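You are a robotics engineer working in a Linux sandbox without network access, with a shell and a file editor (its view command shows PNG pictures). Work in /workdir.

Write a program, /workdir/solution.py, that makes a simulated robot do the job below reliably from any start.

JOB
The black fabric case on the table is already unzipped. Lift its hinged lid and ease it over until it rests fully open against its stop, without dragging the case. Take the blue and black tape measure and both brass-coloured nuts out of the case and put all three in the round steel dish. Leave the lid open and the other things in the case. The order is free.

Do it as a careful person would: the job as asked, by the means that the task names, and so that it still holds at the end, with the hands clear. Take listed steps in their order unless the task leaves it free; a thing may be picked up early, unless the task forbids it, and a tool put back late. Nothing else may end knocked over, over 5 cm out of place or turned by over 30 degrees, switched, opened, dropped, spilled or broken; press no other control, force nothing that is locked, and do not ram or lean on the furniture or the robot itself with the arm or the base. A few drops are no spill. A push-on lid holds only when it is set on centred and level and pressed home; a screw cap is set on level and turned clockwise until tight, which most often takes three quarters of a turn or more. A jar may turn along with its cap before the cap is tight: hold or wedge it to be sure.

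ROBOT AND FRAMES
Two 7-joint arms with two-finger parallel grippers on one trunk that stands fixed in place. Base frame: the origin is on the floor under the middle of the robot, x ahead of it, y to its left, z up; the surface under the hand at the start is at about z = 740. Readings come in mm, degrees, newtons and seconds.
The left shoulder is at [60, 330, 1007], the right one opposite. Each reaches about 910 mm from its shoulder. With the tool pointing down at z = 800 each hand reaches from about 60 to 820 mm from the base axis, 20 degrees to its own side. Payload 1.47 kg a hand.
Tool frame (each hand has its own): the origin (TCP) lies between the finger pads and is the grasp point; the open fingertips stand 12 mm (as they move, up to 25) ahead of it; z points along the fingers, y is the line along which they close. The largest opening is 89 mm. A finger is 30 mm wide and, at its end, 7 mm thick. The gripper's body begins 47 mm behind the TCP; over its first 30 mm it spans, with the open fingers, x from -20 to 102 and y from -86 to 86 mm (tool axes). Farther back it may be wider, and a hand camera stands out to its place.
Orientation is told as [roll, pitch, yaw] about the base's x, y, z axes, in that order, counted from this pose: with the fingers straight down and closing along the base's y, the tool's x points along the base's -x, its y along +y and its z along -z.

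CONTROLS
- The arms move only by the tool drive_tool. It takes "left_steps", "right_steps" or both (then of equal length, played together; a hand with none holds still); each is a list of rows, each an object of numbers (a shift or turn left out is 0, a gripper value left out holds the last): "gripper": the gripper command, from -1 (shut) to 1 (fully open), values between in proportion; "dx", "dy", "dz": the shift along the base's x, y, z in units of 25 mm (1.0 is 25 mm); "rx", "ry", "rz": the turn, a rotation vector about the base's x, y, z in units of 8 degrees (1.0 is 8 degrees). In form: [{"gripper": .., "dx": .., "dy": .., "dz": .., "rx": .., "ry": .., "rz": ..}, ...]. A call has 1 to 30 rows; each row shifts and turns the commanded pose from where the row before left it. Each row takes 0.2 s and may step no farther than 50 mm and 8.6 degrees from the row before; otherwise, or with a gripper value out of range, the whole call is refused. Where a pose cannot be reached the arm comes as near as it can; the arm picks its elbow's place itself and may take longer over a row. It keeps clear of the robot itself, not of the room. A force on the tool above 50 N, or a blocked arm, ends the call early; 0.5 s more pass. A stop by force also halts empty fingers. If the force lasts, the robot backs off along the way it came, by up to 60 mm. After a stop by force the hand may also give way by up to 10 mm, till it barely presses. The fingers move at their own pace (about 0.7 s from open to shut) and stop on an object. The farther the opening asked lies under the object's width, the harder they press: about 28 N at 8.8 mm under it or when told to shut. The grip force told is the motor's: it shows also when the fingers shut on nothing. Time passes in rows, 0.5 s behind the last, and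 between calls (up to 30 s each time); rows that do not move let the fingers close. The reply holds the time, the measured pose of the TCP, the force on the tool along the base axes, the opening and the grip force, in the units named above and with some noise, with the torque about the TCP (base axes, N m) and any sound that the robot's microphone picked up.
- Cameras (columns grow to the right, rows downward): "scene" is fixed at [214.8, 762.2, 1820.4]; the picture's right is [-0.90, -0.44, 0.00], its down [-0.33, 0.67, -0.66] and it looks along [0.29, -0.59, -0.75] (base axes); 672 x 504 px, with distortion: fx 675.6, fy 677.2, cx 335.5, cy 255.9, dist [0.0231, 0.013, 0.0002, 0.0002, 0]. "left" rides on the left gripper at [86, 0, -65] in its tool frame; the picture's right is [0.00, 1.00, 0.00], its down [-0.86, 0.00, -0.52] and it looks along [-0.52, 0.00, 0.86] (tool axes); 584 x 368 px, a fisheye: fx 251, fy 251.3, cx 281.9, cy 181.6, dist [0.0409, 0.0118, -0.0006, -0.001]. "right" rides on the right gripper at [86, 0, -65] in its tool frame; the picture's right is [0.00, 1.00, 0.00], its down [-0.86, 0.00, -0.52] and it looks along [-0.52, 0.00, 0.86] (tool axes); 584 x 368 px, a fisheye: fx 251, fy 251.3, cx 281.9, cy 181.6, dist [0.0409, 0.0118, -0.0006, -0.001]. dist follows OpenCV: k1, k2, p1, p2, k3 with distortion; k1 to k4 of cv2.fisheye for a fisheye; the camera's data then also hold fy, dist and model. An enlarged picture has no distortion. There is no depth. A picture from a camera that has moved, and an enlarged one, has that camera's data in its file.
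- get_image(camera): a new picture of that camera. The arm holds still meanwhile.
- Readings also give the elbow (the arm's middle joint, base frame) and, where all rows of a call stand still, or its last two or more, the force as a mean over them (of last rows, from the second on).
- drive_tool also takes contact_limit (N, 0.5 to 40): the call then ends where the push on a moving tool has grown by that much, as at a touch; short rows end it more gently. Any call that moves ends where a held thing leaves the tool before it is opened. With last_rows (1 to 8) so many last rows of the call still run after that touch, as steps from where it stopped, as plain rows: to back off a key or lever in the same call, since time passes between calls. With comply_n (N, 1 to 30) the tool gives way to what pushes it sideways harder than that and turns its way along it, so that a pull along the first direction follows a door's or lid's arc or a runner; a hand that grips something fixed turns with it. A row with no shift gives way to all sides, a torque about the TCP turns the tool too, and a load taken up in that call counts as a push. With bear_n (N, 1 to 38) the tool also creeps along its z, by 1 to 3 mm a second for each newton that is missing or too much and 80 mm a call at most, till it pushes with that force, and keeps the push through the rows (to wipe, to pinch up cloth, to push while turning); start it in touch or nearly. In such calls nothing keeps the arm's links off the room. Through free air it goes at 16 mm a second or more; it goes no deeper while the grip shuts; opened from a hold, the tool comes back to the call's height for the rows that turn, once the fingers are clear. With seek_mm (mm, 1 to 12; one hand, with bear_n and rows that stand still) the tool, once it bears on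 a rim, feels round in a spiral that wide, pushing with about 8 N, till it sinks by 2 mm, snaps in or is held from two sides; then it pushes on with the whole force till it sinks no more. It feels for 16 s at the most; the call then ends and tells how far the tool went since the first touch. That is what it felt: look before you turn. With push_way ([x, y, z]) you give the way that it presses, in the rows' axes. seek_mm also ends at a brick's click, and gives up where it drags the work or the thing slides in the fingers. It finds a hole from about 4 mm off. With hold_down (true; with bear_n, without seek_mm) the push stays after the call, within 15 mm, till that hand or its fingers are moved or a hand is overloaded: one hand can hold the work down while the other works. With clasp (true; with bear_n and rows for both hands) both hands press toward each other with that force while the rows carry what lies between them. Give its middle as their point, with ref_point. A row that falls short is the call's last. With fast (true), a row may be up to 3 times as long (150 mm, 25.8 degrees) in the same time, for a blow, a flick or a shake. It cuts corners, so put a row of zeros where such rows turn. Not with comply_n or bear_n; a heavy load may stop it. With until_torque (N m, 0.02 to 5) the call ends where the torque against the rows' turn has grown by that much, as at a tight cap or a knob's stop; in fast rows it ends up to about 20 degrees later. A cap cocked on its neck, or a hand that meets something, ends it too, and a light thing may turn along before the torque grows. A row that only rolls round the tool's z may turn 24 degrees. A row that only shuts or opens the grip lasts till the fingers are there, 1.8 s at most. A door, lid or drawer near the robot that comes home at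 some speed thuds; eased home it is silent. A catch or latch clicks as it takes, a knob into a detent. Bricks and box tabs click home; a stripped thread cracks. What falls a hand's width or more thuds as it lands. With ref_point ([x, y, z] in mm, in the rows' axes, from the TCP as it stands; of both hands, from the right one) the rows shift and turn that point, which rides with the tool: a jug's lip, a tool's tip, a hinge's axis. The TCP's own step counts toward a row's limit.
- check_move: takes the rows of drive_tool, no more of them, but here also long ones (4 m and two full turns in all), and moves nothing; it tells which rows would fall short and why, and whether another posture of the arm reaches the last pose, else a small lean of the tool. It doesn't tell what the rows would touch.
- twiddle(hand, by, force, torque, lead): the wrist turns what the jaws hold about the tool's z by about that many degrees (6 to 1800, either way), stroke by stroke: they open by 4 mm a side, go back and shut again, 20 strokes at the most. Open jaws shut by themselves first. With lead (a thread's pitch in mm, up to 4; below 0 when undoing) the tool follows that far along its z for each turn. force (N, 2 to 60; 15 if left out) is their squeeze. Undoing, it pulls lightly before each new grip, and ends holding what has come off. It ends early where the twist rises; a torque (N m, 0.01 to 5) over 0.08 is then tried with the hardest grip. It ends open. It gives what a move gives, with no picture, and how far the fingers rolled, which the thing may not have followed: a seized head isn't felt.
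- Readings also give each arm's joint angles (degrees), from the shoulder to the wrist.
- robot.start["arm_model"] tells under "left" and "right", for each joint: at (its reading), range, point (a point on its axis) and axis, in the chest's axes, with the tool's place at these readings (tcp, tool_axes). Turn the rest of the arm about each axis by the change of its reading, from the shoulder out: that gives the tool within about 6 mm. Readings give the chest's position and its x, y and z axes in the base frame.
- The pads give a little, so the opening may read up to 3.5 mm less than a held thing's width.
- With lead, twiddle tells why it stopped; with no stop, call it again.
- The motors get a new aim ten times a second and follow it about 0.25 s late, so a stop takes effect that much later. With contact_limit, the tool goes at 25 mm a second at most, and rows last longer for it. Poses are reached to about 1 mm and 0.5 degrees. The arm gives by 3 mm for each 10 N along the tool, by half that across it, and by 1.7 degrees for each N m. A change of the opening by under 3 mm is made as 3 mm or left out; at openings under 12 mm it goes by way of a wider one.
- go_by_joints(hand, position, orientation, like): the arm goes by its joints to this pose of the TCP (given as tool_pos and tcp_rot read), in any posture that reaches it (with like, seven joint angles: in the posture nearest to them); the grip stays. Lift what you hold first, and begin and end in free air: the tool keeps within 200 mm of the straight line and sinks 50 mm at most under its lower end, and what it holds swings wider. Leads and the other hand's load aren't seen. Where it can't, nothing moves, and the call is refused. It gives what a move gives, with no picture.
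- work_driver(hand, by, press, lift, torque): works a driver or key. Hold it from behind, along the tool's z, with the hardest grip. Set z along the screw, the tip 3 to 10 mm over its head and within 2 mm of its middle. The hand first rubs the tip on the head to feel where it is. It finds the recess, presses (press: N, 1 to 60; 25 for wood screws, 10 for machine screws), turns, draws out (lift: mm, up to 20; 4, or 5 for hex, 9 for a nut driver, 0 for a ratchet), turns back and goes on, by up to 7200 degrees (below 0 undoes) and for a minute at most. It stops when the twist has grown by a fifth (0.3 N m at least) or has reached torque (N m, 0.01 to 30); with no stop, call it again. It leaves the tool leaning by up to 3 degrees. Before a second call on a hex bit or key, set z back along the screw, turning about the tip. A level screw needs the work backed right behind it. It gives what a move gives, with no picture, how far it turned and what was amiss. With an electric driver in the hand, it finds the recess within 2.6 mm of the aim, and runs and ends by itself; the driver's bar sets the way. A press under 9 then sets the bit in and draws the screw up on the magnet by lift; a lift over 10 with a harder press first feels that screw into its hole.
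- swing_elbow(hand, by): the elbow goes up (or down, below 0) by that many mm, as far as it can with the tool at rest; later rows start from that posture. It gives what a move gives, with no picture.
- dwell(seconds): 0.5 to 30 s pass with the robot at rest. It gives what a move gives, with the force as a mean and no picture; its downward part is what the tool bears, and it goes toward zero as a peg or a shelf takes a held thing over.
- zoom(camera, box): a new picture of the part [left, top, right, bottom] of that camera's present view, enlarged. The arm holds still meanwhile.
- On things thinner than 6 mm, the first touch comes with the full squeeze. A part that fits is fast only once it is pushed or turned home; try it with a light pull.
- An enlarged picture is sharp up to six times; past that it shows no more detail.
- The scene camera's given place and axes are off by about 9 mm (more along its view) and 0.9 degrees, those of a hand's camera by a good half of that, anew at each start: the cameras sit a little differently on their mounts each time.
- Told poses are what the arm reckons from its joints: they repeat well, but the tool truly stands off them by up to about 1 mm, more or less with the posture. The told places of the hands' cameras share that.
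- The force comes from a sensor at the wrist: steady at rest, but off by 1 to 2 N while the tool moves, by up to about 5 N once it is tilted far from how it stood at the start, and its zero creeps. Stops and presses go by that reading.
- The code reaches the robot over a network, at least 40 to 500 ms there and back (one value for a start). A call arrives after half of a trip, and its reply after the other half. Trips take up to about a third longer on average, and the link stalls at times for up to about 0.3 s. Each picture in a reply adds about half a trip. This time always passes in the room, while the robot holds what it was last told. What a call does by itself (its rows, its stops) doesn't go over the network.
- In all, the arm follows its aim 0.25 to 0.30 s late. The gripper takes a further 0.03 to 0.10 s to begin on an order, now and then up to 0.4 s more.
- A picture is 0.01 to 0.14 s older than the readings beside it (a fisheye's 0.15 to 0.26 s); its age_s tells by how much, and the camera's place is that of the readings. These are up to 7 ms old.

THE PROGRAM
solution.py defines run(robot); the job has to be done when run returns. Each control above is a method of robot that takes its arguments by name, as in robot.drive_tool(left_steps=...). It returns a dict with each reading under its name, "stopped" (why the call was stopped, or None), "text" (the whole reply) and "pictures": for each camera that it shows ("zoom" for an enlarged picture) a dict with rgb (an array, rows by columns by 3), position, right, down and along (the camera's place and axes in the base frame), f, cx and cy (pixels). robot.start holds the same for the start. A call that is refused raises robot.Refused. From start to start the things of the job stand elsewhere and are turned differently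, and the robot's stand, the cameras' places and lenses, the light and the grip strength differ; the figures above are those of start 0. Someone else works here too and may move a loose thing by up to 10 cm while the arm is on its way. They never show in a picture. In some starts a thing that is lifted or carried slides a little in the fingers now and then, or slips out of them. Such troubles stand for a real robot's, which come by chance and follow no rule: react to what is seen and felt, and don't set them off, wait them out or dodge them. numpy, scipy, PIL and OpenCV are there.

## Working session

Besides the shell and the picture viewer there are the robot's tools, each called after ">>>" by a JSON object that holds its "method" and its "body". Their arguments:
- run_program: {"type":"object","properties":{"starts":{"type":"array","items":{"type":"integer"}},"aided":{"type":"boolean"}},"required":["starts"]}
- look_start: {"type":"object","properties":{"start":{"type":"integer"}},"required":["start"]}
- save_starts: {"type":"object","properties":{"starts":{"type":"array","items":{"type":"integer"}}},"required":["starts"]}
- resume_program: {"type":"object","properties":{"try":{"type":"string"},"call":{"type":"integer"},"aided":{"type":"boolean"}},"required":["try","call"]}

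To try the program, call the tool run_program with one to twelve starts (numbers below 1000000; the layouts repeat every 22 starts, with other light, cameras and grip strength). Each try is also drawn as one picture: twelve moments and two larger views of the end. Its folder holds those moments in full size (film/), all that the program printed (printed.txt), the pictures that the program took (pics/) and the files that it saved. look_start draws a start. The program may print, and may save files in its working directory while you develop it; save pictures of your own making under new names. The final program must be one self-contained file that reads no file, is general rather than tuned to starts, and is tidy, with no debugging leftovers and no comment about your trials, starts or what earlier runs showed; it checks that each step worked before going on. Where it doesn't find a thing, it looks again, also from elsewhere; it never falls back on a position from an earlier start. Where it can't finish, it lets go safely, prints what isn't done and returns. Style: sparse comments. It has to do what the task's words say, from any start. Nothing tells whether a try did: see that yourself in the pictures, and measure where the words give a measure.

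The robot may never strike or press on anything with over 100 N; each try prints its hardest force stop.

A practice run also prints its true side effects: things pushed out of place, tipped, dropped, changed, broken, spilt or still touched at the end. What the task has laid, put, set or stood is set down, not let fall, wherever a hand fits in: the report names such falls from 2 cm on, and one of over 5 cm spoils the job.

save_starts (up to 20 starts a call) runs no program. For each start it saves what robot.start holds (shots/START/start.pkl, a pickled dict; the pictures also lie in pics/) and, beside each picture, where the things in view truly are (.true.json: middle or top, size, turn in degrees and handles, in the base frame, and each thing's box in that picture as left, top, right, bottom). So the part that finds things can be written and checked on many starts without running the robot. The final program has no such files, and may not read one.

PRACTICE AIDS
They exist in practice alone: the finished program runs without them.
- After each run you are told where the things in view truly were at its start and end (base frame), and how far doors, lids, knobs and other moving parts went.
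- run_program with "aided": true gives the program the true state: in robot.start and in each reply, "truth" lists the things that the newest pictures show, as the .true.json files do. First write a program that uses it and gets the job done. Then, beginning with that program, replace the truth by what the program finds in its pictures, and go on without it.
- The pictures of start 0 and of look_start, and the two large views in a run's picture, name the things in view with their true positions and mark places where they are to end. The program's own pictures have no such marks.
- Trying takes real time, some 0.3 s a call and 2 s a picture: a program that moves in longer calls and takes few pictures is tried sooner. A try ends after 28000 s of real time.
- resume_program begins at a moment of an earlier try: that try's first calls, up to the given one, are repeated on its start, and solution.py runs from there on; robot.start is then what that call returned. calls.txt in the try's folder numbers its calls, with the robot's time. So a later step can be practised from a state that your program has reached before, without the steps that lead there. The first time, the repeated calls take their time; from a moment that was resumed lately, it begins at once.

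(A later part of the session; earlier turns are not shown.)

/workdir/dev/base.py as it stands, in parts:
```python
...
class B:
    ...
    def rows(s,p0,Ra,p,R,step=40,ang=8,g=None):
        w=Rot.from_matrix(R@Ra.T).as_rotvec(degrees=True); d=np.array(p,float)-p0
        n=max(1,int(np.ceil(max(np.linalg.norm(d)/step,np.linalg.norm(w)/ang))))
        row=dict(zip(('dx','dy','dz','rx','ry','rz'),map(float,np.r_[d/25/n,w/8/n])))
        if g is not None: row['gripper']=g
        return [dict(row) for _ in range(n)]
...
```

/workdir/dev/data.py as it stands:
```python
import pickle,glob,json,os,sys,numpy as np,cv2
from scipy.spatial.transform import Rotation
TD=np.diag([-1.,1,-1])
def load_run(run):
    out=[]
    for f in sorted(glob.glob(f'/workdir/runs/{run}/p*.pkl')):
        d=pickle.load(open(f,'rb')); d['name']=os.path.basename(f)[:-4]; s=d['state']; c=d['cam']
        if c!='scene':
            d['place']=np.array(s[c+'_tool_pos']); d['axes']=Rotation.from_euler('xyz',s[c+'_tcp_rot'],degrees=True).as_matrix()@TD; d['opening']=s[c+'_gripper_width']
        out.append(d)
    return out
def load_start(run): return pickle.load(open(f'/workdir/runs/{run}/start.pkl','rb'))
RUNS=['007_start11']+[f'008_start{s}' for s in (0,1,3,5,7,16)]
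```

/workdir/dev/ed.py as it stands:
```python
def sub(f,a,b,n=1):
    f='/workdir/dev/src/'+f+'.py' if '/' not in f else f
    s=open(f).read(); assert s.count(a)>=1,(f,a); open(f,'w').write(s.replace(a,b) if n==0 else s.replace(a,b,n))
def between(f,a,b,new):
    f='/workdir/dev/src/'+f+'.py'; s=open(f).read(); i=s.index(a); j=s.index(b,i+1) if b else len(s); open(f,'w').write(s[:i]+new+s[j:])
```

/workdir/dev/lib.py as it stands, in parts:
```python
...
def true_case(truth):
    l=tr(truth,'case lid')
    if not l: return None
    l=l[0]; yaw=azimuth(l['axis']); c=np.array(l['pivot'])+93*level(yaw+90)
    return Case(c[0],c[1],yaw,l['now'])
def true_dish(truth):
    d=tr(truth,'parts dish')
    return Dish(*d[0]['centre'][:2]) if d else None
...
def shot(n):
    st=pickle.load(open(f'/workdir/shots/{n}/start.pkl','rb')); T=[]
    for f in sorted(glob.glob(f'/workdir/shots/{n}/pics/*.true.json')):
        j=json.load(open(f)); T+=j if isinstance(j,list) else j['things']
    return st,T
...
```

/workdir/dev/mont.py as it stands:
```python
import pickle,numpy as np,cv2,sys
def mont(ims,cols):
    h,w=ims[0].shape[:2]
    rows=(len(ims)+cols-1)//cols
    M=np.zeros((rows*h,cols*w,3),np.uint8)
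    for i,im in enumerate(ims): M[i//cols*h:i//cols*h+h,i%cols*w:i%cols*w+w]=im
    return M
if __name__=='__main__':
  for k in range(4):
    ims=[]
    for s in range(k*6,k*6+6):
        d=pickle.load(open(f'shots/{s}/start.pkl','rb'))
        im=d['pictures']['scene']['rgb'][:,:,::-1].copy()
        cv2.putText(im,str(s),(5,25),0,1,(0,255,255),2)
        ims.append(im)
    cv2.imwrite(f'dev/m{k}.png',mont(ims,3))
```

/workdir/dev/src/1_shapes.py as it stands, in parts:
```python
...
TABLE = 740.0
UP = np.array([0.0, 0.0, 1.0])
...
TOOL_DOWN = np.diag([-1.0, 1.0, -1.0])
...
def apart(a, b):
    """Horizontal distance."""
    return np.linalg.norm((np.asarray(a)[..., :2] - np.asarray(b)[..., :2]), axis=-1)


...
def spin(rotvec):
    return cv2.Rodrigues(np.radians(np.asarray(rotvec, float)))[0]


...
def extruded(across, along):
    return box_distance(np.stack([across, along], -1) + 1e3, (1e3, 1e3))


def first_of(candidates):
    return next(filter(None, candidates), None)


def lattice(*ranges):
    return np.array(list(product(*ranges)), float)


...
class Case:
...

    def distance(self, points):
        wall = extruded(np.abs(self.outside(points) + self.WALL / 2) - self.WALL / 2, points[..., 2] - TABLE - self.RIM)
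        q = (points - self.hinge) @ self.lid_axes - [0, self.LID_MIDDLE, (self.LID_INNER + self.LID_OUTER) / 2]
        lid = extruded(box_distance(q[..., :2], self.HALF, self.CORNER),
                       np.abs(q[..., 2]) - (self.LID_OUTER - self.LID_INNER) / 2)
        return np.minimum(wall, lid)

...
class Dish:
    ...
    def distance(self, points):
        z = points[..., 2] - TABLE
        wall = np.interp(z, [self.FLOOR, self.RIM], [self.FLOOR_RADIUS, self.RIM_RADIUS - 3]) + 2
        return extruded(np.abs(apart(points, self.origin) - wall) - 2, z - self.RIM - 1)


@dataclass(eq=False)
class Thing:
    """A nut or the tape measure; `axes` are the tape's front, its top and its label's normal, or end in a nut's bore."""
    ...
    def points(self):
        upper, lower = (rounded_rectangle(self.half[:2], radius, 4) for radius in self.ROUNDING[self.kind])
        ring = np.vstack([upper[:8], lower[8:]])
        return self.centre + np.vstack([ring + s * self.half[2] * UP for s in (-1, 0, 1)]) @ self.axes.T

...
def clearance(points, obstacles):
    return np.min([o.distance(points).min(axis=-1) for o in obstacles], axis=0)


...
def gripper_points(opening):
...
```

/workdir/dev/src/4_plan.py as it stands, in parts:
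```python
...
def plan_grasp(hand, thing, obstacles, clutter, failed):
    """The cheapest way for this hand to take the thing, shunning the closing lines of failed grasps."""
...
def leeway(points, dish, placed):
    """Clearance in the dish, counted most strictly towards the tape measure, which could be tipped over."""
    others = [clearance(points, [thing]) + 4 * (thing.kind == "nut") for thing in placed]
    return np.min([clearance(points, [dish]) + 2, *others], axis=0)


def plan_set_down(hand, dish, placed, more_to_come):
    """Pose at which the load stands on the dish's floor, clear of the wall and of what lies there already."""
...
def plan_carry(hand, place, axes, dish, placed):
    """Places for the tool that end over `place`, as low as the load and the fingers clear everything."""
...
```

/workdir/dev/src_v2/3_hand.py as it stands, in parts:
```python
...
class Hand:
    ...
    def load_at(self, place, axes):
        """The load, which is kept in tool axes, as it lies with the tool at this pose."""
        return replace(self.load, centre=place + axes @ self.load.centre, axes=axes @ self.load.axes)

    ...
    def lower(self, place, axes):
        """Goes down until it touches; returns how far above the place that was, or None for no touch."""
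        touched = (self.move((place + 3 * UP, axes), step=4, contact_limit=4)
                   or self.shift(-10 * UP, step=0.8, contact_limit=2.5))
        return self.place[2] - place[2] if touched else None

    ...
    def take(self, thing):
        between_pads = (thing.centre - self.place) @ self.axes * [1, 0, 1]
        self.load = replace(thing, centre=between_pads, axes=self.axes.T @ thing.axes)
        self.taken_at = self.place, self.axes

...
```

```bash
cd /workdir/dev; cat src/2_camera.py src/2_find.py src/2_things.py
```

```text
# ---------------------------------------------------------------- pictures

WOOD = np.array([1.08, 1.0, 0.895])


class View:
    """A picture with the camera that took it; `mount` corrects the told place and axes, `tint` the colours."""

    def __init__(self, picture, mount=np.zeros(6), tint=1.0):
        told = np.c_[picture["right"], picture["down"], picture["along"]]
        self.place, self.axes = picture["position"] + told @ mount[:3], told @ spin(mount[3:])
        self.focal = np.array([picture["f"], picture.get("fy", picture["f"])])
        self.centre = np.array([picture["cx"], picture["cy"]])
        self.rgb = (picture["rgb"] / tint).astype(np.float32)
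        self.grey = self.rgb.mean(axis=2)
        self.usable = np.ones(self.grey.shape, np.uint8)
        self.angles, k = np.linspace(0, 1.5, 600), np.r_[picture.get("dist", ()), np.zeros(5)]
        if picture.get("model") == "fisheye":
            self.radii = self.angles * np.polyval([*k[3::-1], 1], self.angles ** 2)
            height, width = self.grey.shape
            self.usable = cv2.circle(0 * self.usable, (width // 2, height // 2), int(0.48 * width), 1, -1)
        else:
            self.radii = np.tan(self.angles) * np.polyval([*np.abs(k[[4, 1]]), k[0], 1], np.tan(self.angles) ** 2)

    def warmth(self):
        """High on wood, low on steel and on dark things."""
        return np.maximum(1.6 * self.rgb[..., 0] - self.rgb[..., 2], 0)

    def yellowness(self):
        r, g, b = cv2.split(cv2.GaussianBlur(self.rgb, (0, 0), 0.8))
        return (np.minimum(r, g) - b) / (np.maximum(r, g) + 12)

    def blueness(self):
        r, g, b = cv2.split(cv2.GaussianBlur(self.rgb, (0, 0), 0.6))
        return (b - np.maximum(r, 0.9 * g)) / (b + 25)

    def cast(self):
        """The colour cast, judged by the table's wood."""
        pixels = self.project(lattice(np.arange(300, 1000, 10), np.arange(-500, 501, 10), (TABLE,)))
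        colours = sample(self.rgb, pixels[self.sees(pixels)])
        colours = colours[(colours.max(axis=1) < 250) & (colours[:, 1] > 0.65 * np.percentile(self.grey, 85))]
        if len(colours) < 50:
            return np.ones(3)
        return np.clip(np.median(colours / colours[:, 1:2], axis=0) / WOOD, 0.88, 1.12)

    def project(self, points):
        q = (points - self.place) @ self.axes
        radius = np.interp(np.arctan2(np.linalg.norm(q[..., :2], axis=-1), q[..., 2]), self.angles, self.radii)
        return self.centre + self.focal * unit(q[..., :2]) * radius[..., None]

    def rays(self, pixels):
        q = (pixels - self.centre) / self.focal
        angle = np.interp(np.linalg.norm(q, axis=-1), self.radii, self.angles)[..., None]
        return np.concatenate([unit(q) * np.sin(angle), np.cos(angle)], -1) @ self.axes.T

    def at_height(self, pixels, z):
        rays = self.rays(pixels)
        return self.place + rays * ((z - self.place[2]) / np.minimum(rays[..., 2:], -1e-3))

    def sees(self, pixels):
        return sample(self.usable.astype(np.float32), pixels) > 0.99

    def hull(self, body):
        """The corners of a convex body that make its outline, in order."""
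        return cv2.convexHull(self.flatten(body, body.mean(axis=0)).astype(np.float32), returnPoints=False).ravel()

    def flatten(self, points, towards):
        """A projection that keeps straight lines straight."""
        along = unit(towards - self.place)
        right = unit(np.cross(self.axes[:, 1], along))
        q = (points - self.place) @ np.c_[right, np.cross(along, right), along]
        return q[:, :2] / np.maximum(q[:, 2:], 1.0)

    def covers(self, body, points):
        corners = self.flatten(body[self.hull(body)], body.mean(axis=0))
        sides, to = np.roll(corners, -1, axis=0) - corners, self.flatten(points, body.mean(axis=0))[:, None] - corners
        return (sides[:, 0] * to[..., 1] - sides[:, 1] * to[..., 0] > 0).all(axis=1)

    def paint(self, bodies, margin=0):
        mask = np.zeros_like(self.usable)
        for body in bodies:
            corners = body[self.hull(body)]
            border = np.linspace(corners, np.roll(corners, -1, axis=0), 6, axis=1).reshape(-1, 3)
            cv2.fillPoly(mask, [np.round(self.project(border)).astype(np.int32)], 1)
        return cv2.dilate(mask, np.ones((2 * margin + 1, 2 * margin + 1), np.uint8))

    def outline(self, bodies, spacing=4.0):
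        """The bodies' joint outline as weights of their corners, with its outward normals in the picture."""
        corners = np.vstack(bodies)
        weights, normals, first = [], [], 0
        for body in bodies:
            a = first + self.hull(body)
            b = np.roll(a, -1)
            first += len(body)
            run = np.r_[0, np.cumsum(np.linalg.norm(self.project(corners[b]) - self.project(corners[a]), axis=1))]
            share, side = np.modf(np.interp(np.arange(0, run[-1], spacing), run, np.arange(len(run))))
            a, b = a[side.astype(int)], b[side.astype(int)]
            mix = np.eye(len(corners))[a] * (1 - share[:, None]) + np.eye(len(corners))[b] * share[:, None]
            points = mix @ corners
            tangents = unit(self.project(points + 0.1 * unit(corners[b] - corners[a])) - self.project(points))
            shown = np.ones(len(points), bool)
            for other in bodies:
                if other is not body:
                    shown &= ~self.covers(other, points)
            weights.append(mix[shown])
            normals.append(tangents[shown, ::-1] * [1, -1])
        return np.vstack(weights), np.vstack(normals)


def ground_plan(middle, reach, cell):
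    """A square grid of places about the middle, at its height."""
    steps = np.arange(-reach, reach + cell / 2, cell)
    return (middle + lattice(steps, steps, (0,))).reshape(len(steps), len(steps), 3)


def sample(image, pixels):
    flat = pixels.reshape(-1, 2).astype(np.float32)
    rows = np.resize(flat, (len(flat) // 1000 + 1, 1000, 2))
    values = cv2.remap(image, rows, None, cv2.INTER_LINEAR).reshape(-1, *image.shape[2:])
    return values[:len(flat)].reshape(*pixels.shape[:-1], *image.shape[2:])


def find_edges(view, image, pixels, normals, reach):
    """Offsets along the normals to where the image steps up, and how clear each step is."""
    offsets = np.arange(-reach - 2, reach + 2.1, 0.5)
    line = pixels[:, None] + offsets[:, None] * normals[:, None]
    along = normals[:, None, ::-1] * [1, -1]
    profile = np.mean([sample(image, line + s * along) for s in (-1.5, 0, 1.5)], axis=0)
    seen = view.sees(line)
    step = (profile[:, 4:] - profile[:, :-4]) * seen[:, 4:] * seen[:, :-4]
    contrast = step / (profile[:, 4:] + profile[:, :-4] + 20)
    merit = np.sqrt(np.maximum(step * contrast, 0)) * np.exp(-0.5 * (offsets[2:-2] / (reach + 1)) ** 2)
    row, peak = np.arange(len(pixels)), np.argmax(merit[:, 2:-2], axis=1) + 2
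    peak += np.argmax(step[row[:, None], peak[:, None] + [-1, 0, 1]], axis=1) - 1
    before, top, after = (step[row, peak + k] for k in (-1, 0, 1))
    fine = np.clip(0.25 * (after - before) / np.maximum(2 * top - before - after, 1e-3), -0.5, 0.5)
    return offsets[peak + 2] + fine, np.clip(contrast[row, peak] / 0.06 - 0.5, 0, 1) * seen[:, len(offsets) // 2]


@dataclass
class Fit:
    """What was found, and how many points of its outline lie on edges, are in sight, and are there in all."""
    found: object
    matched: float
    seen: int
    total: int

    @property
    def support(self):
        return self.matched / max(self.seen, 0.4 * self.total, 20)

    @property
    def evidence(self):
        return 2 * self.matched - self.seen


def fit_outline(shape, guess, spread, views, image_of, reaches, slack=1.0):
    """Fits the bodies shape(parameters) to the pictures' edges; each picture may be off by `slack` pixels."""
    count = len(guess)
    guess = parameters = np.r_[guess, np.zeros(2 * len(views))]
    spread = np.r_[spread, np.full(2 * len(views), slack)]
    images = [image_of(view) for view in views]

    def projected(p, weights):
        corners = np.vstack(shape(p[:count]))
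        return [view.project(w @ corners) + shift for view, w, shift in zip(views, weights, p[count:].reshape(-1, 2))]

    for reach in reaches:
        weights, normals = zip(*(view.outline(shape(parameters[:count])) for view in views))
        pixels = projected(parameters, weights)
        found = [find_edges(*each, reach) for each in zip(views, images, pixels, normals)]
        offsets, clear = (np.concatenate(part) for part in zip(*found))
        slopes = np.array([((np.vstack(projected(parameters + nudge, weights)) - np.vstack(pixels)) * np.vstack(normals)).sum(axis=1)
                           for nudge in np.diag(spread / 100)]).T * 100
        step = np.zeros(len(guess))
        for scale in np.array([1.0, 0.5, 0.3, 0.3]) * max(reach, 2.5):
            trusted = slopes.T * 0.1 * clear / (1 + ((slopes @ step - offsets) / scale) ** 2)
            step = np.linalg.solve(trusted @ slopes + np.eye(len(guess)), trusted @ offsets + (guess - parameters) / spread)
        parameters = parameters + step * spread
    seen = sum(view.sees(p).sum() for view, p in zip(views, pixels))
    return Fit(parameters[:count], (clear * (np.abs(slopes @ step - offsets) < 1.5)).sum(), seen, len(clear))


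class HandCamera:
    """Learns how a hand's camera sits on its mount from where it shows the open fingers."""

    def __init__(self):
        self.mount, self.casts = np.zeros(6), []
        self.brightest, self.poses = 0, []

    def view(self, picture, place, axes, opening):
        if opening > FULL_OPENING - 1 and len(self.poses) < 6:
            self.learn(picture, place, axes, opening)
        view = View(picture, self.mount, np.median(self.casts or [1.0], axis=0))
        view.usable &= 1 - view.paint([place + body @ axes.T for body in gripper_bodies(opening)], 3)
        return view

    def learn(self, picture, place, axes, opening):
        self.casts.append(View(picture).cast())
        self.brightest = np.maximum(self.brightest, picture["rgb"])
        self.poses.append(np.array([picture["position"] - place, picture["right"], picture["down"], picture["along"]]) @ axes)
        pose = dict(zip(("position", "right", "down", "along"), np.mean(self.poses, axis=0)))
        view = View({**picture, **pose, "rgb": self.brightest})

        def fingers(mount):
            return [view.place + ((body - view.place) @ view.axes - mount[:3]) @ spin(mount[3:]) @ view.axes.T
                    for body in finger_bodies(opening)]

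        fit = fit_outline(fingers, np.zeros(6), (4, 4, 7, 0.2, 0.2, 0.5), [view], lambda v: v.grey,
                          (24, 16, 10, 6, 3, 2), slack=0.01)
        if fit.support > 0.4:
            self.mount = fit.found
# ---------------------------------------------------------------- finding the case and the dish

def peaks(score, count, gap):
    """Indices of the highest values that lie at least `gap` cells apart along the first two axes."""
    score = score.copy()
    for _ in range(count):
        index = np.unravel_index(np.argmax(score), score.shape)
        yield index
        score[tuple(slice(max(i - gap, 0), i + gap + 1) for i in index[:2])] = -np.inf


def fit_case(views, case):
    def made(p):
        return Case(p[0], p[1], wrap(p[2]), np.clip(p[3], 0, Case.STOP + 5))

    fit = fit_outline(lambda p: made(p).bodies(), astuple(case), (30, 30, 10, 10), views, lambda v: v.grey,
                      (18, 12, 8, 5, 3, 2))
    return replace(fit, found=made(fit.found))


def guess_cases(views, angles):
    """For each lid angle and either way round, where a case would best be dark inside and light around it."""
    cell, border = 12, 30
    xs, ys, zs = np.arange(200, 1050, cell), np.arange(-600, 601, cell), np.arange(6, 240, cell)
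    space = lattice(xs, ys, TABLE + zs)
    darkness, looks = 0, 0
    for view in views:
        pixels = view.project(space)
        light = np.percentile(view.grey[view.usable > 0], 85)
        darkness += view.sees(pixels) * np.clip((0.55 - sample(view.grey, pixels) / light) / 0.15, -1, 1)
        looks += view.sees(pixels)
    darkness = (darkness / np.maximum(looks, 1) ** 0.7).reshape(len(xs), len(ys), len(zs))
    darkness = np.pad(darkness.astype(np.float32).transpose(2, 0, 1), ((0, 0), (border, border), (border, border)))
    inner = lattice(np.linspace(-120, 120, 6), (-70, 0, 70), (0,))
    around = rounded_rectangle(np.add(Case.HALF, 22), Case.CORNER + 22, 3)
    around = np.linspace(around, np.roll(around, 1, axis=0), 3, endpoint=False).reshape(-1, 3)
    yaws, guesses = np.arange(0, 360, 6), []
    for angle in angles:
        score = np.zeros((len(yaws), len(xs), len(ys)), np.float32)
        for (k, yaw), (points, weight) in product(enumerate(yaws), ((inner, 1), (around, -1))):
            case = Case(0, 0, yaw, angle)
            on_lid = case.hinge + (points + [0, Case.LID_MIDDLE, 8]) @ case.lid_axes.T
            points = np.vstack([case.origin + points @ case.axes.T + 12 * UP, on_lid]) - TABLE * UP
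            for i, j, h in np.clip(np.round(points / cell + [border, border, -0.5]).astype(int), 0, None):
                score[k] += darkness[h, i:i + len(xs), j:j + len(ys)] * (weight / len(points))
        for _ in range(2):
            k, i, j = np.unravel_index(np.argmax(score), score.shape)
            guesses.append((score[k, i, j], Case(xs[i], ys[j], yaws[k], angle)))
            score[np.abs(wrap(yaws - yaws[k])) < 60] = -np.inf
    return [case for _, case in sorted(guesses, key=lambda guess: -guess[0])]


def best_case(views, guesses):
    return max((fit_case(views, guess) for guess in guesses), key=lambda fit: fit.evidence)


def track_case(view, case, angles=()):
    shifts = [np.zeros(3)] + list(circle(28, 4) @ case.axes.T)
    return best_case([view], [replace(case, x=case.x + dx, y=case.y + dy, angle=angle)
                              for (dx, dy, _), angle in product(shifts, angles or [case.angle])])


def search_case(views):
    rough = best_case(views, guess_cases(views, (15, 50, 90, 165))).found
    return best_case(views, [rough] + [replace(rough, yaw=wrap(rough.yaw + turn), angle=angle)
                                       for turn in (0, 180) for angle in range(10, 171, 10)])


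def fit_dish(view, dish):
    fit = fit_outline(lambda p: Dish(*p).bodies(), astuple(dish), (10, 10), [view], View.warmth, (8, 5, 3, 2), slack=0.01)
    return replace(fit, found=Dish(*fit.found))


def search_dish(view, middle, radius):
    """Places in order of how well the picture's edges follow a rim about them, with that measure."""
    cell = 2.0
    plane = ground_plan(at_height(middle, TABLE + Dish.RIM), radius + 80, cell)
    pixels = view.project(plane)
    seen = cv2.erode(view.sees(pixels).astype(np.uint8), np.ones((5, 5), np.uint8))
    image = cv2.GaussianBlur(np.log(sample(view.warmth(), pixels) + 15), (0, 0), 1.0)
    slope = np.gradient(image, axis=0) + 1j * np.gradient(image, axis=1)
    edges = seen * slope ** 2 / (np.abs(slope) ** 2 + 0.02 ** 2)
    spokes = lattice(*2 * [np.arange(-40, 41)]).reshape(81, 81, 2) @ [cell, 1j * cell]
    ring = np.exp(-0.5 * ((np.abs(spokes) - Dish.RIM_RADIUS) / 2.0) ** 2)
    kernel = ring * np.exp(2j * np.angle(spokes)) / ring.sum()
    score = cv2.filter2D(edges.real, -1, kernel.real) + cv2.filter2D(edges.imag, -1, kernel.imag)
    score[apart(plane, middle) > radius] = 0
    return [(Dish(*plane[index][:2]), score[index]) for index in peaks(score, 3, 15)]
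# ---------------------------------------------------------------- finding the nuts and the tape measure

def blobs(mask, least):
    count, labels, stats, _ = cv2.connectedComponentsWithStats(mask.astype(np.uint8))
    return [np.argwhere(labels == k)[:, ::-1] for k in range(1, count) if stats[k, cv2.CC_STAT_AREA] >= least]


def resting_place(view, pixel, lift, case, dish):
    """Where the pixel's ray comes within `lift` of what lies under it."""
    place = view.at_height(pixel, TABLE + 12 + lift)
    for _ in range(3):
        place = view.at_height(pixel, floor_height(place, case, dish) + lift)
    return place


def nuts_in(view, case, dish):
    """(nut, whether it shows whole) for each brass patch of a fitting size."""
    yellow, found = view.yellowness(), []
    for pixels in blobs((yellow > 0.21) & (view.usable > 0), 8):
        place = resting_place(view, pixels.mean(axis=0), 5.5, case, dish)
        shade = np.percentile(yellow[pixels[:, 1], pixels[:, 0]], 80)
        distance = np.linalg.norm(place - view.place)
        if not 0.25 < shade < np.interp(distance, (200, 250), (0.58, 0.44)) or distance > 2.8 * view.focal[0]:
            continue
        flat = distance * view.flatten(view.place + distance * view.rays(pixels), place)
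        along = (flat - flat.mean(axis=0)) @ np.linalg.svd(flat - flat.mean(axis=0), full_matrices=False)[2][0]
        first_of_pair = along < (along.min() + along.max()) / 2
        for part in (first_of_pair, ~first_of_pair) if 32 < np.ptp(along) < 60 else (np.ones(len(flat), bool),):
            narrow, wide = np.sort(cv2.minAreaRect(flat[part].astype(np.float32))[1]) + distance / view.focal[0]
            if 10 < wide < 31 and narrow > max(6, 0.3 * wide):
                moments = cv2.moments(cv2.convexHull(pixels[part].astype(np.float32)))
                middle = np.array([moments["m10"], moments["m01"]]) / max(moments["m00"], 1e-6)
                nut = Thing("nut", resting_place(view, middle, 5.5, case, dish), np.eye(3))
                found.append((nut, bool(wide > 18.5 and narrow > 12 and view.sees(view.project(nut.points())).mean() > 0.85)))
    return found


def tape_marks():
    """The tape measure's surface as small patches: place, normal times area, the face they lie on, and whether blue."""
    disc = lattice(np.arange(-25, 26, 5), np.arange(-25, 26, 5), (0,))
    disc = disc[np.linalg.norm(disc, axis=1) < 26]
    beside_label = disc[(np.abs(disc[:, 0]) > 19) | (np.abs(disc[:, 1] + 2) > 11)]
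    beside_clip = disc[(np.abs(disc[:, 0]) > 11) | (np.abs(disc[:, 1] + 1) > 21)]
    marks = []
    for side, face in ((1, beside_label), (-1, beside_clip)):
        marks += [(p + 17.6 * side * UP, 25 * side * UP, side, True) for p in face]
        marks += [(26.5 * way + 16.4 * side * UP, 20 * way, side, True) for way in circle(1, 24)]
    for angle, across in product((38, 44.5, 51, 57.5), (-6, -2, 2, 6)):
        marks.append((37 * level(angle) + across * UP, 16 * level(angle), 0, True))
    band = [(33.5 * level(a), level(a)) for a in range(0, 181, 10)]
    band += [(33.5 * level(a) + s * level(a + 90), level(a)) for a, steps in
             ((0, range(-30, 0, 6)), (180, range(6, 31, 6)), (270, range(-30, 31, 6))) for s in steps]
    for (p, way), across in product(band, (-12.5, -6, 0, 6, 12.5)):
        if abs(across) > 10 or not 25 < azimuth(p) < 65:
            marks.append((p + across * UP, 34 * way, 0, False))
    places, areas, sides, blue = map(np.array, zip(*marks))
    return places - [1.5, 0, 0], areas, sides, blue


class TapeFinder:
    """Fits the tape measure's blue and black parts to pictures by trying many poses and refining the best."""
    PLACES, AREAS, SIDES, BLUE = tape_marks()
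    STANCES = np.array([spin([90, 0, 0]), spin([90, 0, 0]) @ spin(90 * UP), spin([90, 0, 0]) @ spin(-90 * UP),
                        np.eye(3), spin([180, 0, 0])])

    def __init__(self, views):
        self.views, self.stereo, self.maps = views, len(views) > 1, []
        self.random = np.random.default_rng(0)
        for view in views:
            blueness = view.blueness()
            blue = np.clip((blueness - 0.14) / 0.12, 0, 1)
            black = np.clip((0.1 - np.abs(blueness + 0.03)) / 0.05, 0, 1) * np.clip((125 - view.grey) / 30, 0, 1)
            self.maps.append((np.dstack([blue, black, np.ones_like(blue)]) * view.usable[..., None]).astype(np.float32))

    def overlap(self, centres, axes, blur):
        """For each pose and patch, the area that shows the right colour and the area in sight."""
        places = centres[:, None] + self.PLACES @ axes.transpose(0, 2, 1)
        shown, area = 0, 0
        for view, colours in zip(self.views, self.maps):
            towards = unit(np.einsum("ni,nij->nj", view.place - centres, axes)[:, None] - self.PLACES)
            facing = np.maximum((towards * self.AREAS).sum(axis=-1), 0) * (towards[..., 2] * self.SIDES > -0.15)
            blue, black, seen = np.moveaxis(sample(cv2.GaussianBlur(colours, (0, 0), blur), view.project(places)), -1, 0)
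            shown, area = shown + facing * np.where(self.BLUE, blue, black), area + facing * seen
        return shown, area

    def refine(self, centres, axes, floor, loose):
        """The best pose near the given ones and how well its colours match; a loose fit may also lean.

        One picture tells no height, so the tape measure is then taken to rest on the floor.
        """
        shape = Thing("tape", np.zeros(3), np.eye(3)).points()
        for size in (8, 6, 4, 3, 2, 1.4, 1, 0.6, 0):
            shown, area = self.overlap(centres, axes, max(size / 4, 0.7))
            gap = np.minimum(centres[:, 2] + (axes[:, 2] @ shape.T).min(axis=1) - floor, 0 if self.stereo else np.inf)
            lean = np.sqrt(np.maximum(1 - np.abs(axes[:, 2]).max(axis=1), 0))
            score = (shown - 0.55 * area) @ np.where(self.BLUE, 1.5, 0.5) / len(self.views)
            score += 30 * axes[:, 2, 1] - 12 * np.abs(gap) - (100 if self.stereo else 400) * lean
            best = np.argsort(-score)[:int(4 + 4 * size)]
            if size == 0:
                break
            pick = np.r_[best, self.random.choice(best, 900 if self.stereo else 260)]
            noise = self.random.normal(0, size, (len(pick), 6)) * [0.6, 0.6, 0.3, 1, 1, 1.5]
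            noise[:, 2:5] *= 2 if self.stereo else loose * (self.random.random((len(pick), 1)) < 0.5)
            noise[:len(best)] = 0
            centres = centres[pick] + noise[:, :3]
            axes = Rotation.from_rotvec(noise[:, 3:], degrees=True).as_matrix() @ axes[pick]
        k = best[0]
        shares = [shown[k, part].sum() / max(area[k, part].sum(), 200) for part in (self.BLUE, ~self.BLUE)]
        return Thing("tape", centres[k] - gap[k] * UP, axes[k]), min(shares)

    def track(self, tape):
        return self.refine(tape.centre[None], tape.axes[None], tape.bottom, False)

    def search(self, near, floor):
        count = 6000 if self.stereo else 1500
        stances = self.STANCES[self.random.choice(5, count, p=(0.4, 0.1, 0.1, 0.2, 0.2))]
        axes = Rotation.from_rotvec(self.random.uniform(0, 2 * np.pi, (count, 1)) * UP).as_matrix() @ stances
        centres = at_height(near, floor) + self.random.normal(0, 14, (count, 3)) * [1, 1, 0]
        centres[:, 2] += np.abs(axes[:, 2]) @ Thing.HALVES["tape"]
        if self.stereo:
            centres[:, 2] += self.random.uniform(0, Case.RIM, count)
            axes = Rotation.from_rotvec(self.random.normal(0, 15, (count, 3)), degrees=True).as_matrix() @ axes
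        return self.refine(centres, axes, floor, True)


def blue_places(view, case, dish):
    """Places that show enough blue for the tape measure, the likeliest first."""
    groups = []
    for pixels in blobs((view.blueness() > 0.26) & (view.usable > 0), 12):
        place = resting_place(view, pixels.mean(axis=0), 40, case, dish)
        area = len(pixels) * (np.linalg.norm(place - view.place) / view.focal[0]) ** 2
        if area < 4000 and np.linalg.norm(place - view.place) < 2.8 * view.focal[0]:
            groups.append((area, place))
    places = []
    for _, place in sorted(groups, key=lambda group: -group[0]):
        close = [(area, other) for area, other in groups if apart(place, other) < 50]
        areas, others = zip(*close)
        if sum(areas) > 150 and all(apart(place, known) > 60 for known in places):
            places.append(np.average(others, axis=0, weights=areas))
    return places


def clutter_around(view, thing, known):
    """A function that tells what share of some places shows neither bare floor nor a known thing."""
    reach = 80
    plane = ground_plan(at_height(thing.centre, thing.bottom + 3), reach, 1.0)
    pixels = view.project(plane)
    others = cv2.erode(sample(view.usable & (1 - view.paint([thing.points()])), pixels), np.ones((9, 9), np.uint8))
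    others &= clearance(plane[:, :, None], known) > 5
    image = cv2.GaussianBlur(np.log(sample(view.grey, pixels) + 20), (0, 0), 1.0)
    near = image[(others > 0) & (apart(plane, thing.centre) < thing.half[0] + 35)]
    odd = np.maximum(np.hypot(*np.gradient(image)) / 0.045, np.abs(image - np.median(np.r_[near, 4.0])) / 0.35)
    taken = cv2.GaussianBlur(np.clip(2 * odd - 1.5, 0, 1) * others, (0, 0), 1.5).astype(np.float32)
    return lambda places: sample(taken, (places - thing.centre)[:, 1::-1] + reach).mean()
```

```bash
cd /workdir/dev; cat t_place.py; cat lib.py; cat ed.py; cat rec.py; cat fault.py fault2.py; cat build.sh
```

```text
from lib import *
import sys,os,time
for f in ('3_hand','4_plan'): exec(open(f'src/{f}.py').read())
def setpose(h,place,axes,opening):
    h.reply={**h.reply,h.side+'_tool_pos':place,h.side+'_tcp_rot':Rotation.from_matrix(axes@TOOL_DOWN.T).as_euler('xyz',degrees=True),h.side+'_gripper_width':opening}
rng=np.random.default_rng(1); rows=[]
for n in range(22):
    st,T=shot(n)
    class R: start=st
    case=replace(true_case(T),angle=170); dish=true_dish(T)
    H=sorted([Hand(R,s) for s in('left','right')],key=lambda h:apart([case.origin,dish.origin],h.shoulder).max())
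    o=case.origin-[768,138,0]
    things=[Thing('tape',o+[785,139,36.5],spin(10*UP)@spin([90,0,0]))]+[Thing('nut',o+p,np.eye(3)) for p in rng.permutation([[761,100,8.5],[755,176,8.5]])]
    placed=[]; out=[]
    for i,t in enumerate(things):
        g=first_of(plan_grasp(h,t,[case,dish]+things[i+1:],lambda s:0.,[]) for h in H); h=g.hand
        setpose(h,g.place,g.axes,32. if i==0 else 21.); h.take(t)
        place,axes=plan_set_down(h,dish,placed,i<2); stops=plan_carry(h,place,axes,dish,placed)
        L=h.load_at(place,axes); pts=np.vstack([place+gripper_points(h.opening+9)@axes.T,L.points()])
        out.append([stops[-1][2]-place[2]]+[float(clearance(pts,[x])) for x in [dish]+placed]); placed.append(L)
    print(n,*[np.round(x).astype(int).tolist() for x in out]); rows.append(sum(out,[]))
print(np.min(rows,0).round(1),np.mean(rows,0).round(1),np.max(rows,0).round(1),sep='\n')
import glob
from data import *
from mont import mont
for f in sorted(glob.glob('/workdir/dev/src/[12]*.py')): exec(compile(open(f).read(),f,'exec'))
def tr(truth,name): return [t for t in truth if t['name']==name]
def true_case(truth):
    l=tr(truth,'case lid')
    if not l: return None
    l=l[0]; yaw=azimuth(l['axis']); c=np.array(l['pivot'])+93*level(yaw+90)
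    return Case(c[0],c[1],yaw,l['now'])
def true_dish(truth):
    d=tr(truth,'parts dish')
    return Dish(*d[0]['centre'][:2]) if d else None
def bgr(view,g=.7): return (255*(np.clip(view.rgb[:,:,::-1],0,255)/255.)**g).astype(np.uint8)
def draw(view,bodies,s=2,col=(0,255,0),im=None):
    if im is None: im=cv2.resize(bgr(view),None,fx=s,fy=s,interpolation=cv2.INTER_CUBIC)
    w,n=view.outline(bodies); px=(view.project(w@np.vstack(bodies))+.5)*s-.5
    for p,q in zip(px,n):
        cv2.circle(im,tuple(np.round(p).astype(int).tolist()),1,col,-1)
    return im
def views_of(run):
    st=load_start(run); cams={c:HandCamera() for c in('left','right')}
    for c in cams:
        cams[c].view(st['pictures'][c],np.array(st[c+'_tool_pos']),Rotation.from_euler('xyz',st[c+'_tcp_rot'],degrees=True).as_matrix()@TD,st[c+'_gripper_width'])
    P=load_run(run)
    for p in P:
        c=p['cam']
        if c=='scene': p['view']=View(p['pic']); continue
        p['view']=cams[c].view(p['pic'],p['place'],p['axes'],p['opening']); p['mount']=cams[c].mount
    return P
def start_views(st):
    cams={c:HandCamera() for c in('left','right')}
    V={c:cams[c].view(st['pictures'][c],np.array(st[c+'_tool_pos']),Rotation.from_euler('xyz',st[c+'_tcp_rot'],degrees=True).as_matrix()@TD,st[c+'_gripper_width']) for c in cams}
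    V['scene']=View(st['pictures']['scene']); return V,cams
def shot(n):
    st=pickle.load(open(f'/workdir/shots/{n}/start.pkl','rb')); T=[]
    for f in sorted(glob.glob(f'/workdir/shots/{n}/pics/*.true.json')):
        j=json.load(open(f)); T+=j if isinstance(j,list) else j['things']
    return st,T
def gt_views(run):
    import pickle
    M=pickle.load(open('/workdir/dev/mounts2.pkl','rb')); P=load_run(run)
    for p in P:
        v=p['view']=View(p['pic'],M[run,p['cam']]); v.usable&=1-v.paint([p['place']+b@p['axes'].T for b in gripper_bodies(p['opening'])],3)
    return P
def tape_err(f,t):
    n=level(t['yaw']-90); return (f.centre-t['centre']).round(1), round(float(np.degrees(np.arccos(min(1,abs(f.axes[:,2]@n))))),1), np.round(f.axes[2],1)
def sub(f,a,b,n=1):
    f='/workdir/dev/src/'+f+'.py' if '/' not in f else f
    s=open(f).read(); assert s.count(a)>=1,(f,a); open(f,'w').write(s.replace(a,b) if n==0 else s.replace(a,b,n))
def between(f,a,b,new):
    f='/workdir/dev/src/'+f+'.py'; s=open(f).read(); i=s.index(a); j=s.index(b,i+1) if b else len(s); open(f,'w').write(s[:i]+new+s[j:])


import pickle, sys, traceback, time
class Rec:
    def __init__(s, robot):
        s._r=robot; s.start=robot.start; s.Refused=robot.Refused; s.last={}; s.n=0; s.known=[]; s.log=open('log.txt','w',buffering=1)
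        s.last={'left':robot.start,'right':robot.start}
        pickle.dump(robot.start,open('start.pkl','wb'))
    def tag(s):
        names=[f.name for f in traceback.extract_stack() if hasattr(Job,f.name) and f.name not in('work','looks','go','fill_dish','move_to_dish','work_on','backing_off','__init__')]
        return '-'.join(names[-2:])
    def note(s,r,h):
        s.last[h]=r
        print(f"[{s.tag()}] t{r['t']} {h} {r[h+'_tool_pos']} {r[h+'_tcp_rot']} F{r[h+'_contact_force']} w{r[h+'_gripper_width']} q{[r[h+'_joint angles'][i] for i in (3,5,6)]}", *[l.replace('the force on the tool changed by as much as was asked; the commanded pose now lies on the row\'s line, as far along as the tool got','TOUCH') for l in r['text'].split('\n') if not l.startswith(('t:','left','right','chest'))],file=s.log)
        return r
    def drive_tool(s,**k):
        h='left' if 'left_steps' in k else 'right'; r=s._r.drive_tool(**k)
        if k[h+'_steps']==[{}] and not r['stopped']: s.last[h]=r; return r
        return s.note(r,h)
    def go_by_joints(s,**k): return s.note(s._r.go_by_joints(**k),k['hand'])
    def dwell(s,**k): return s._r.dwell(**k)
    def get_image(s,camera):
        r=s._r.get_image(camera=camera); truth=r.get('truth') or []; s.n+=1; tag=s.tag()
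        print('  PIC',s.n,camera,tag,file=s.log)
        for t in truth:
            if t['name'] in ('axle nut','tape measure','parts dish','zip case','kit hex key','spoke key','magnet disc'):
                key=(t['name'],*t['centre'])
                if not any(k[0]==key[0] and np.linalg.norm(np.subtract(k[1:],key[1:]))<2.5 for k in s.known):
                    s.known.append(key); print('    TRUTH',t['name'],t['centre'],t['yaw'],t['tilt'],t['foot_top_z'],file=s.log)
        state=s.last.get(camera,s.start)
        pickle.dump(dict(pic=r['pictures'][camera],cam=camera,tag=tag,truth=truth,state={k:v for k,v in state.items() if k not in('pictures','truth')}),open(f'p{s.n:02d}_{tag}.pkl','wb'))
        return r
def _brief(v):
    if isinstance(v,Thing): return f"{v.kind}{v.centre.round(1).tolist()}"+(f" n{azimuth(v.axes[:,2]):.0f} z{v.axes[2].round(2).tolist()}" if v.kind=='tape' else '')
    if isinstance(v,Grasp): return f"Grasp({v.place.round(1).tolist()} swing{np.round(swing_and_heading(v.axes)[0]).tolist()} head{swing_and_heading(v.axes)[1]:.0f} o{v.opening} c{v.cost:.1f} r{v.rise})"
    if isinstance(v,Fit): return f"Fit({np.round(astuple(v.found),1).tolist()} s{v.support:.2f})"
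    if isinstance(v,(Case,Dish)): return str(np.round(astuple(v),1).tolist())
    if isinstance(v,(list,tuple)): return '['+', '.join(map(_brief,v))+']'
    if isinstance(v,np.ndarray): return str(v.round(1).tolist()) if v.size<4 else '..'
    if isinstance(v,(float,np.floating)): return f'{v:.2f}'
    return str(v) if isinstance(v,(bool,int,str,type(None),np.bool_)) else type(v).__name__
_run=run
def run(robot):
    rec=Rec(robot); g=globals(); _print=print
    def traced(f,name,extra=None):
        def w(*a,**k):
            t=time.process_time(); r=f(*a,**k); _print('    ',name,_brief(r),_brief(extra(a[0])) if extra else '',f'{time.process_time()-t:.1f}s',file=rec.log); return r
        return w
    for n in ('search_case','track_case','search_dish','fit_dish','plan_grasp','plan_slide','plan_press','plan_set_down','plan_carry','nuts_in'): g[n]=traced(g[n],n)
    TapeFinder.refine=traced(TapeFinder.refine,'tape'); Hand.lower=traced(Hand.lower,'lower')
    Job.take_stock=traced(Job.take_stock,'stock',lambda j:j.placed)
    def both(*a,**k):
        _print(*a,**k)
        if not k: _print('SAY',*a,file=rec.log)
    g['print']=both
    _run(rec)


_run2=run
def run(robot):
    seed=int(abs(robot.start['left_tool_pos'][0]*10+robot.start['right_tool_pos'][2]*10))
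    rng=np.random.default_rng(seed); todo={'tape':1,'nut':2}
    carry=Job.carry
    def faulty(self,hand,place,axes):
        kind=hand.load.kind
        if todo[kind]>0:
            todo[kind]-=1
            gate=plan_carry(hand,place,axes,self.dish,self.placed)[0]; s=rng.uniform(0.25,0.95) if kind=='nut' else rng.uniform(0.15,0.62)
            print('FAULT',kind,round(s,2))
            hand.move((at_height(hand.place,gate[2]+(15 if s>.7 else 0)),hand.axes),step=22)
            start=hand.place; goal=at_height(place,start[2]); n=int(np.linalg.norm(goal-start)*s/22)+1; d=(goal-start)*s/n/25
            rows=[dict(dx=float(d[0]),dy=float(d[1]),rx=float(rng.normal(0,.25)) if kind=='tape' else 0.) for _ in range(n)]
            if kind=='tape' and rng.random()<.7:
                w=hand.axes[:,0]*rng.choice([-1,1])
                for r in rows[-4:]: r.update(rx=float(w[0]*.9),ry=float(w[1]*.9),rz=float(w[2]*.9))
            rows[-2 if n>1 else -1]['gripper']=1.0
            hand.drive(rows); hand.grip(0)
        carry(self,hand,place,axes)
    Job.carry=faulty
    _run2(robot)


_run3=run
def run(robot):
    seed=int(abs(robot.start['left_tool_pos'][0]*10+robot.start['right_tool_pos'][2]*10))
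    rng=np.random.default_rng(seed); todo=list(rng.permutation(["wall","out","out2","hex","corner","hex2","out3"]))[:4]
    set_down=Job.set_down
    def faulty(self,hand):
        if hand.load.kind=='nut' and todo:
            what=todo.pop(); c=self.case
            def L(x,y): return c.origin+c.axes@spin(-12*UP)@np.array([x-768,y-138,0.])
            def C(x,y): return c.origin+c.axes@[x,y,0.]
            p={'wall':lambda:C(rng.uniform(-100,30),rng.choice([-69,69])),'key':lambda:L(835,111)+30*level(rng.uniform(100,290)),
               'disc':lambda:L(840,187)+40*level(rng.uniform(150,260)),'hex':lambda:L(681,124)+14*level(20+rng.choice([0,180]))+rng.uniform(-25,25)*level(110),
               'hex2':lambda:L(681,124)+16*level(200)+rng.uniform(-30,30)*level(110),'hex3':lambda:L(681,124)+rng.uniform(15,26)*level(20)+rng.uniform(-30,30)*level(110),'out':lambda:C(-139-rng.uniform(12,20),rng.uniform(-50,50)),'out2':lambda:C(-139-rng.uniform(20,35),rng.uniform(-70,70)),'out3':lambda:self.dish.origin+rng.uniform(78,95)*level(rng.uniform(-60,60)),'corner':lambda:C(-117,rng.choice([-66,66])),'on':lambda:[L(828,108),L(825,180)][rng.integers(2)],'keywall':lambda:C(rng.uniform(33,45),-63)}[what]()
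            print('FAULT',what,p.round())
            goal=at_height(p,TABLE+Case.RIM+11 if what in('wall','corner','keywall','out','out2') else TABLE+52 if what=='out3' else TABLE+22)
            for lean in range(0,50,3):
                heading=swing_and_heading(hand.axes)[1]; axes=spin(lean*level(hand.outward(p)-90))@hand.axes
                place=goal-axes@hand.load.centre
                if hand.reaches(place,axes) and hand.reaches(place+50*UP,axes): break
            hand.travel(place,axes,TABLE+95,step=15)
            hand.load=None; hand.grip(28); hand.shift(60*UP)
            raise Slip('nut')
        set_down(self,hand)
    Job.set_down=faulty
    _run3(robot)
#!/bin/bash
cd /workdir/dev
python3 - "$@" <<'P'
import sys
parts=[open(f'src/{n}.py').read().strip('\n') for n in ('1_shapes','2_camera','2_find','2_things','3_hand','4_plan','5_job')]
s='\n\n\n'.join(parts)+'\n'
for extra in sys.argv[1:]: s+=open(extra).read()
open('../solution.py','w').write(s); compile(s,'solution.py','exec'); print(len(s.split('\n')),'lines')
P
```

```bash
cd /workdir/dev; python3 - <<'P'
from ed import *
between('1_shapes','''    def distance(self, points):
        z = points[..., 2] - TABLE
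        wall = np.interp''','''@dataclass(eq=False)''','''    def distance(self, points, from_within=False):
        """Distance from the wall; from within, all that lies beyond the wall counts as solid."""
        z = points[..., 2] - TABLE
        inwards = np.interp(z, [self.FLOOR, self.RIM], [self.FLOOR_RADIUS, self.RIM_RADIUS - 3]) - apart(points, self.origin)
        return extruded(inwards if from_within else np.abs(inwards + 2) - 2, z - self.RIM - 1)


''')
sub('1_shapes','''        ring = np.vstack([upper[:8], lower[8:]])
''','''        corners = np.vstack([upper[:8], lower[8:]])
        ring = np.linspace(corners, np.roll(corners, 1, axis=0), 4 if self.kind == "tape" else 1, endpoint=False).reshape(-1, 3)
''')
sub('4_plan','''    return np.min([clearance(points, [dish]) + 2, *others], axis=0)''','''    return np.min([dish.distance(points, from_within=True).min(axis=-1) + 2, *others], axis=0)''')
P
cat > t_place.py <<'P'
from lib import *
import sys,os,time
for f in ('3_hand','4_plan'): exec(open(f'src/{f}.py').read())
def setpose(h,place,axes,opening):
    h.reply={**h.reply,h.side+'_tool_pos':place,h.side+'_tcp_rot':Rotation.from_matrix(axes@TOOL_DOWN.T).as_euler('xyz',degrees=True),h.side+'_gripper_width':opening}
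def dense(t):
    g=lattice(*[np.linspace(-h,h,25) for h in t.half])@t.axes.T+t.centre
    d=t.distance(g); return g[(d<0.01)&(d>-3)]
order=list(map(int,sys.argv[1])) if len(sys.argv)>1 else [0,1,2]
rng=np.random.default_rng(1); rows=[]; tt=[]
for n in range(22):
    st,T=shot(n)
    class R: start=st
    case=replace(true_case(T),angle=170); dish=true_dish(T)
    H=sorted([Hand(R,s) for s in('left','right')],key=lambda h:apart([case.origin,dish.origin],h.shoulder).max())
    o=case.origin-[768,138,0]
    things=[Thing('tape',o+[785,139,36.5],spin(10*UP)@spin([90,0,0]))]+[Thing('nut',o+p,np.eye(3)) for p in rng.permutation([[761,100,8.5],[755,176,8.5]])]
    gs=[first_of(plan_grasp(h,t,[case,dish]+things[i+1:],lambda s:0.,[]) for h in H) for i,t in enumerate(things)]
    placed=[]; out=[]
    for k,i in enumerate(order):
        t,g=things[i],gs[i]; h=g.hand
        setpose(h,g.place,g.axes,32. if i==0 else 21.); h.take(t); t0=time.time()
        place,axes=plan_set_down(h,dish,placed,k<2); stops=plan_carry(h,place,axes,dish,placed); tt.append(time.time()-t0)
        L=h.load_at(place,axes); pts=np.vstack([place+gripper_points(h.opening+9)@axes.T,dense(L)])
        out.append([stops[-1][2]-place[2],float(apart(L.centre,dish.origin)),float(dish.distance(pts,True).min())]+[float(clearance(pts,[x])) for x in placed]); placed.append(L)
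    print(n,*[np.round(x).astype(int).tolist() for x in out]); rows.append(sum(out,[]))
print(np.min(rows,0).round(1),np.mean(rows,0).round(1),np.max(rows,0).round(1),max(tt),sep='\n')
P
python3 t_place.py; python3 t_place.py 120 | tail -8;  python3 t_place.py 102 | tail -8
```

```text
0 [48, 28, 6] [40, 40, 7, 8] [40, 32, 7, 8, 13]
1 [48, 25, 8] [40, 42, 6, 8] [40, 31, 6, 7, 8]
2 [48, 25, 7] [40, 38, 5, 8] [40, 33, 5, 9, 4]
3 [48, 26, 6] [40, 38, 7, 9] [40, 28, 7, 8, 3]
4 [48, 28, 6] [40, 32, 8, 9] [40, 33, 7, 9, 5]
5 [48, 26, 7] [40, 35, 6, 8] [40, 32, 7, 8, 5]
6 [48, 28, 6] [40, 32, 8, 9] [40, 33, 7, 10, 5]
7 [48, 27, 6] [40, 34, 4, 9] [40, 40, 6, 9, 7]
8 [48, 24, 9] [40, 38, 9, 11] [40, 33, 5, 7, 2]
9 [48, 26, 7] [40, 32, 5, 9] [40, 38, 8, 8, 3]
10 [48, 28, 6] [40, 34, 6, 11] [40, 31, 9, 9, 4]
11 [48, 24, 8] [40, 33, 4, 7] [40, 32, 7, 8, 5]
12 [48, 27, 6] [40, 32, 5, 8] [40, 37, 5, 9, 3]
13 [48, 25, 8] [40, 42, 5, 7] [40, 32, 7, 11, 8]
14 [48, 25, 6] [40, 32, 5, 8] [40, 42, 5, 8, 5]
15 [48, 26, 8] [40, 32, 8, 8] [40, 35, 6, 9, 6]
16 [48, 24, 9] [40, 33, 5, 7] [40, 39, 6, 8, 5]
17 [48, 25, 7] [40, 38, 5, 8] [40, 33, 5, 9, 4]
18 [48, 27, 7] [40, 35, 5, 8] [40, 32, 6, 9, 5]
19 [48, 27, 7] [40, 32, 7, 11] [40, 35, 6, 9, 3]
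20 [48, 27, 6] [40, 32, 7, 11] [40, 35, 5, 7, 3]
21 [48, 27, 6] [40, 34, 5, 9] [40, 40, 6, 10, 7]
[48.  24.2  5.7 40.1 31.6  4.4  6.5 40.1 27.9  4.8  6.5  2.4]
[48.  26.2  6.8 40.1 34.9  6.1  8.6 40.1 34.3  6.2  8.5  5.3]
[48.  28.4  8.8 40.1 42.   9.4 11.1 40.1 42.4  8.5 10.8 13.4]
0.5966160297393799
18 [40, 35, 5] [40, 26, 9, 10] [48, 23, 9, 7, 13]
19 [40, 30, 5] [40, 40, 5, 6] [48, 20, 12, 15, 8]
20 [40, 34, 5] [40, 28, 7, 7] [48, 24, 9, 5, 16]
21 [40, 32, 5] [40, 26, 11, 8] [48, 22, 10, 9, 8]
[40.1 29.5  4.9 40.1 26.1  4.9  3.1 48.  18.1  5.5  2.8  2.2]
[40.1 35.   5.8 40.1 29.6  6.5  7.7 48.  22.2  8.8  8.1 13.3]
[40.1 42.8  8.5 40.1 40.5 10.9 17.9 48.  26.1 11.9 14.7 22.8]
0.7681589126586914
18 [40, 35, 5] [48, 27, 7, 10] [40, 31, 7, 19, 9]
19 [40, 30, 5] [48, 27, 7, 7] [40, 35, 9, 8, 14]
20 [40, 34, 5] [48, 26, 6, 7] [40, 28, 8, 17, 8]
21 [40, 32, 5] [48, 26, 7, 5] [40, 32, 8, 11, 10]
[40.1 29.5  4.9 48.  24.2  5.7  3.1 40.1 28.4  5.1  3.5  7.6]
[40.1 35.   5.8 48.  26.   7.   8.5 40.1 30.9  7.5 12.3  9.3]
[40.1 42.8  8.5 48.  27.9  9.  17.  40.1 35.   9.2 25.1 13.5]
0.8313841819763184
```

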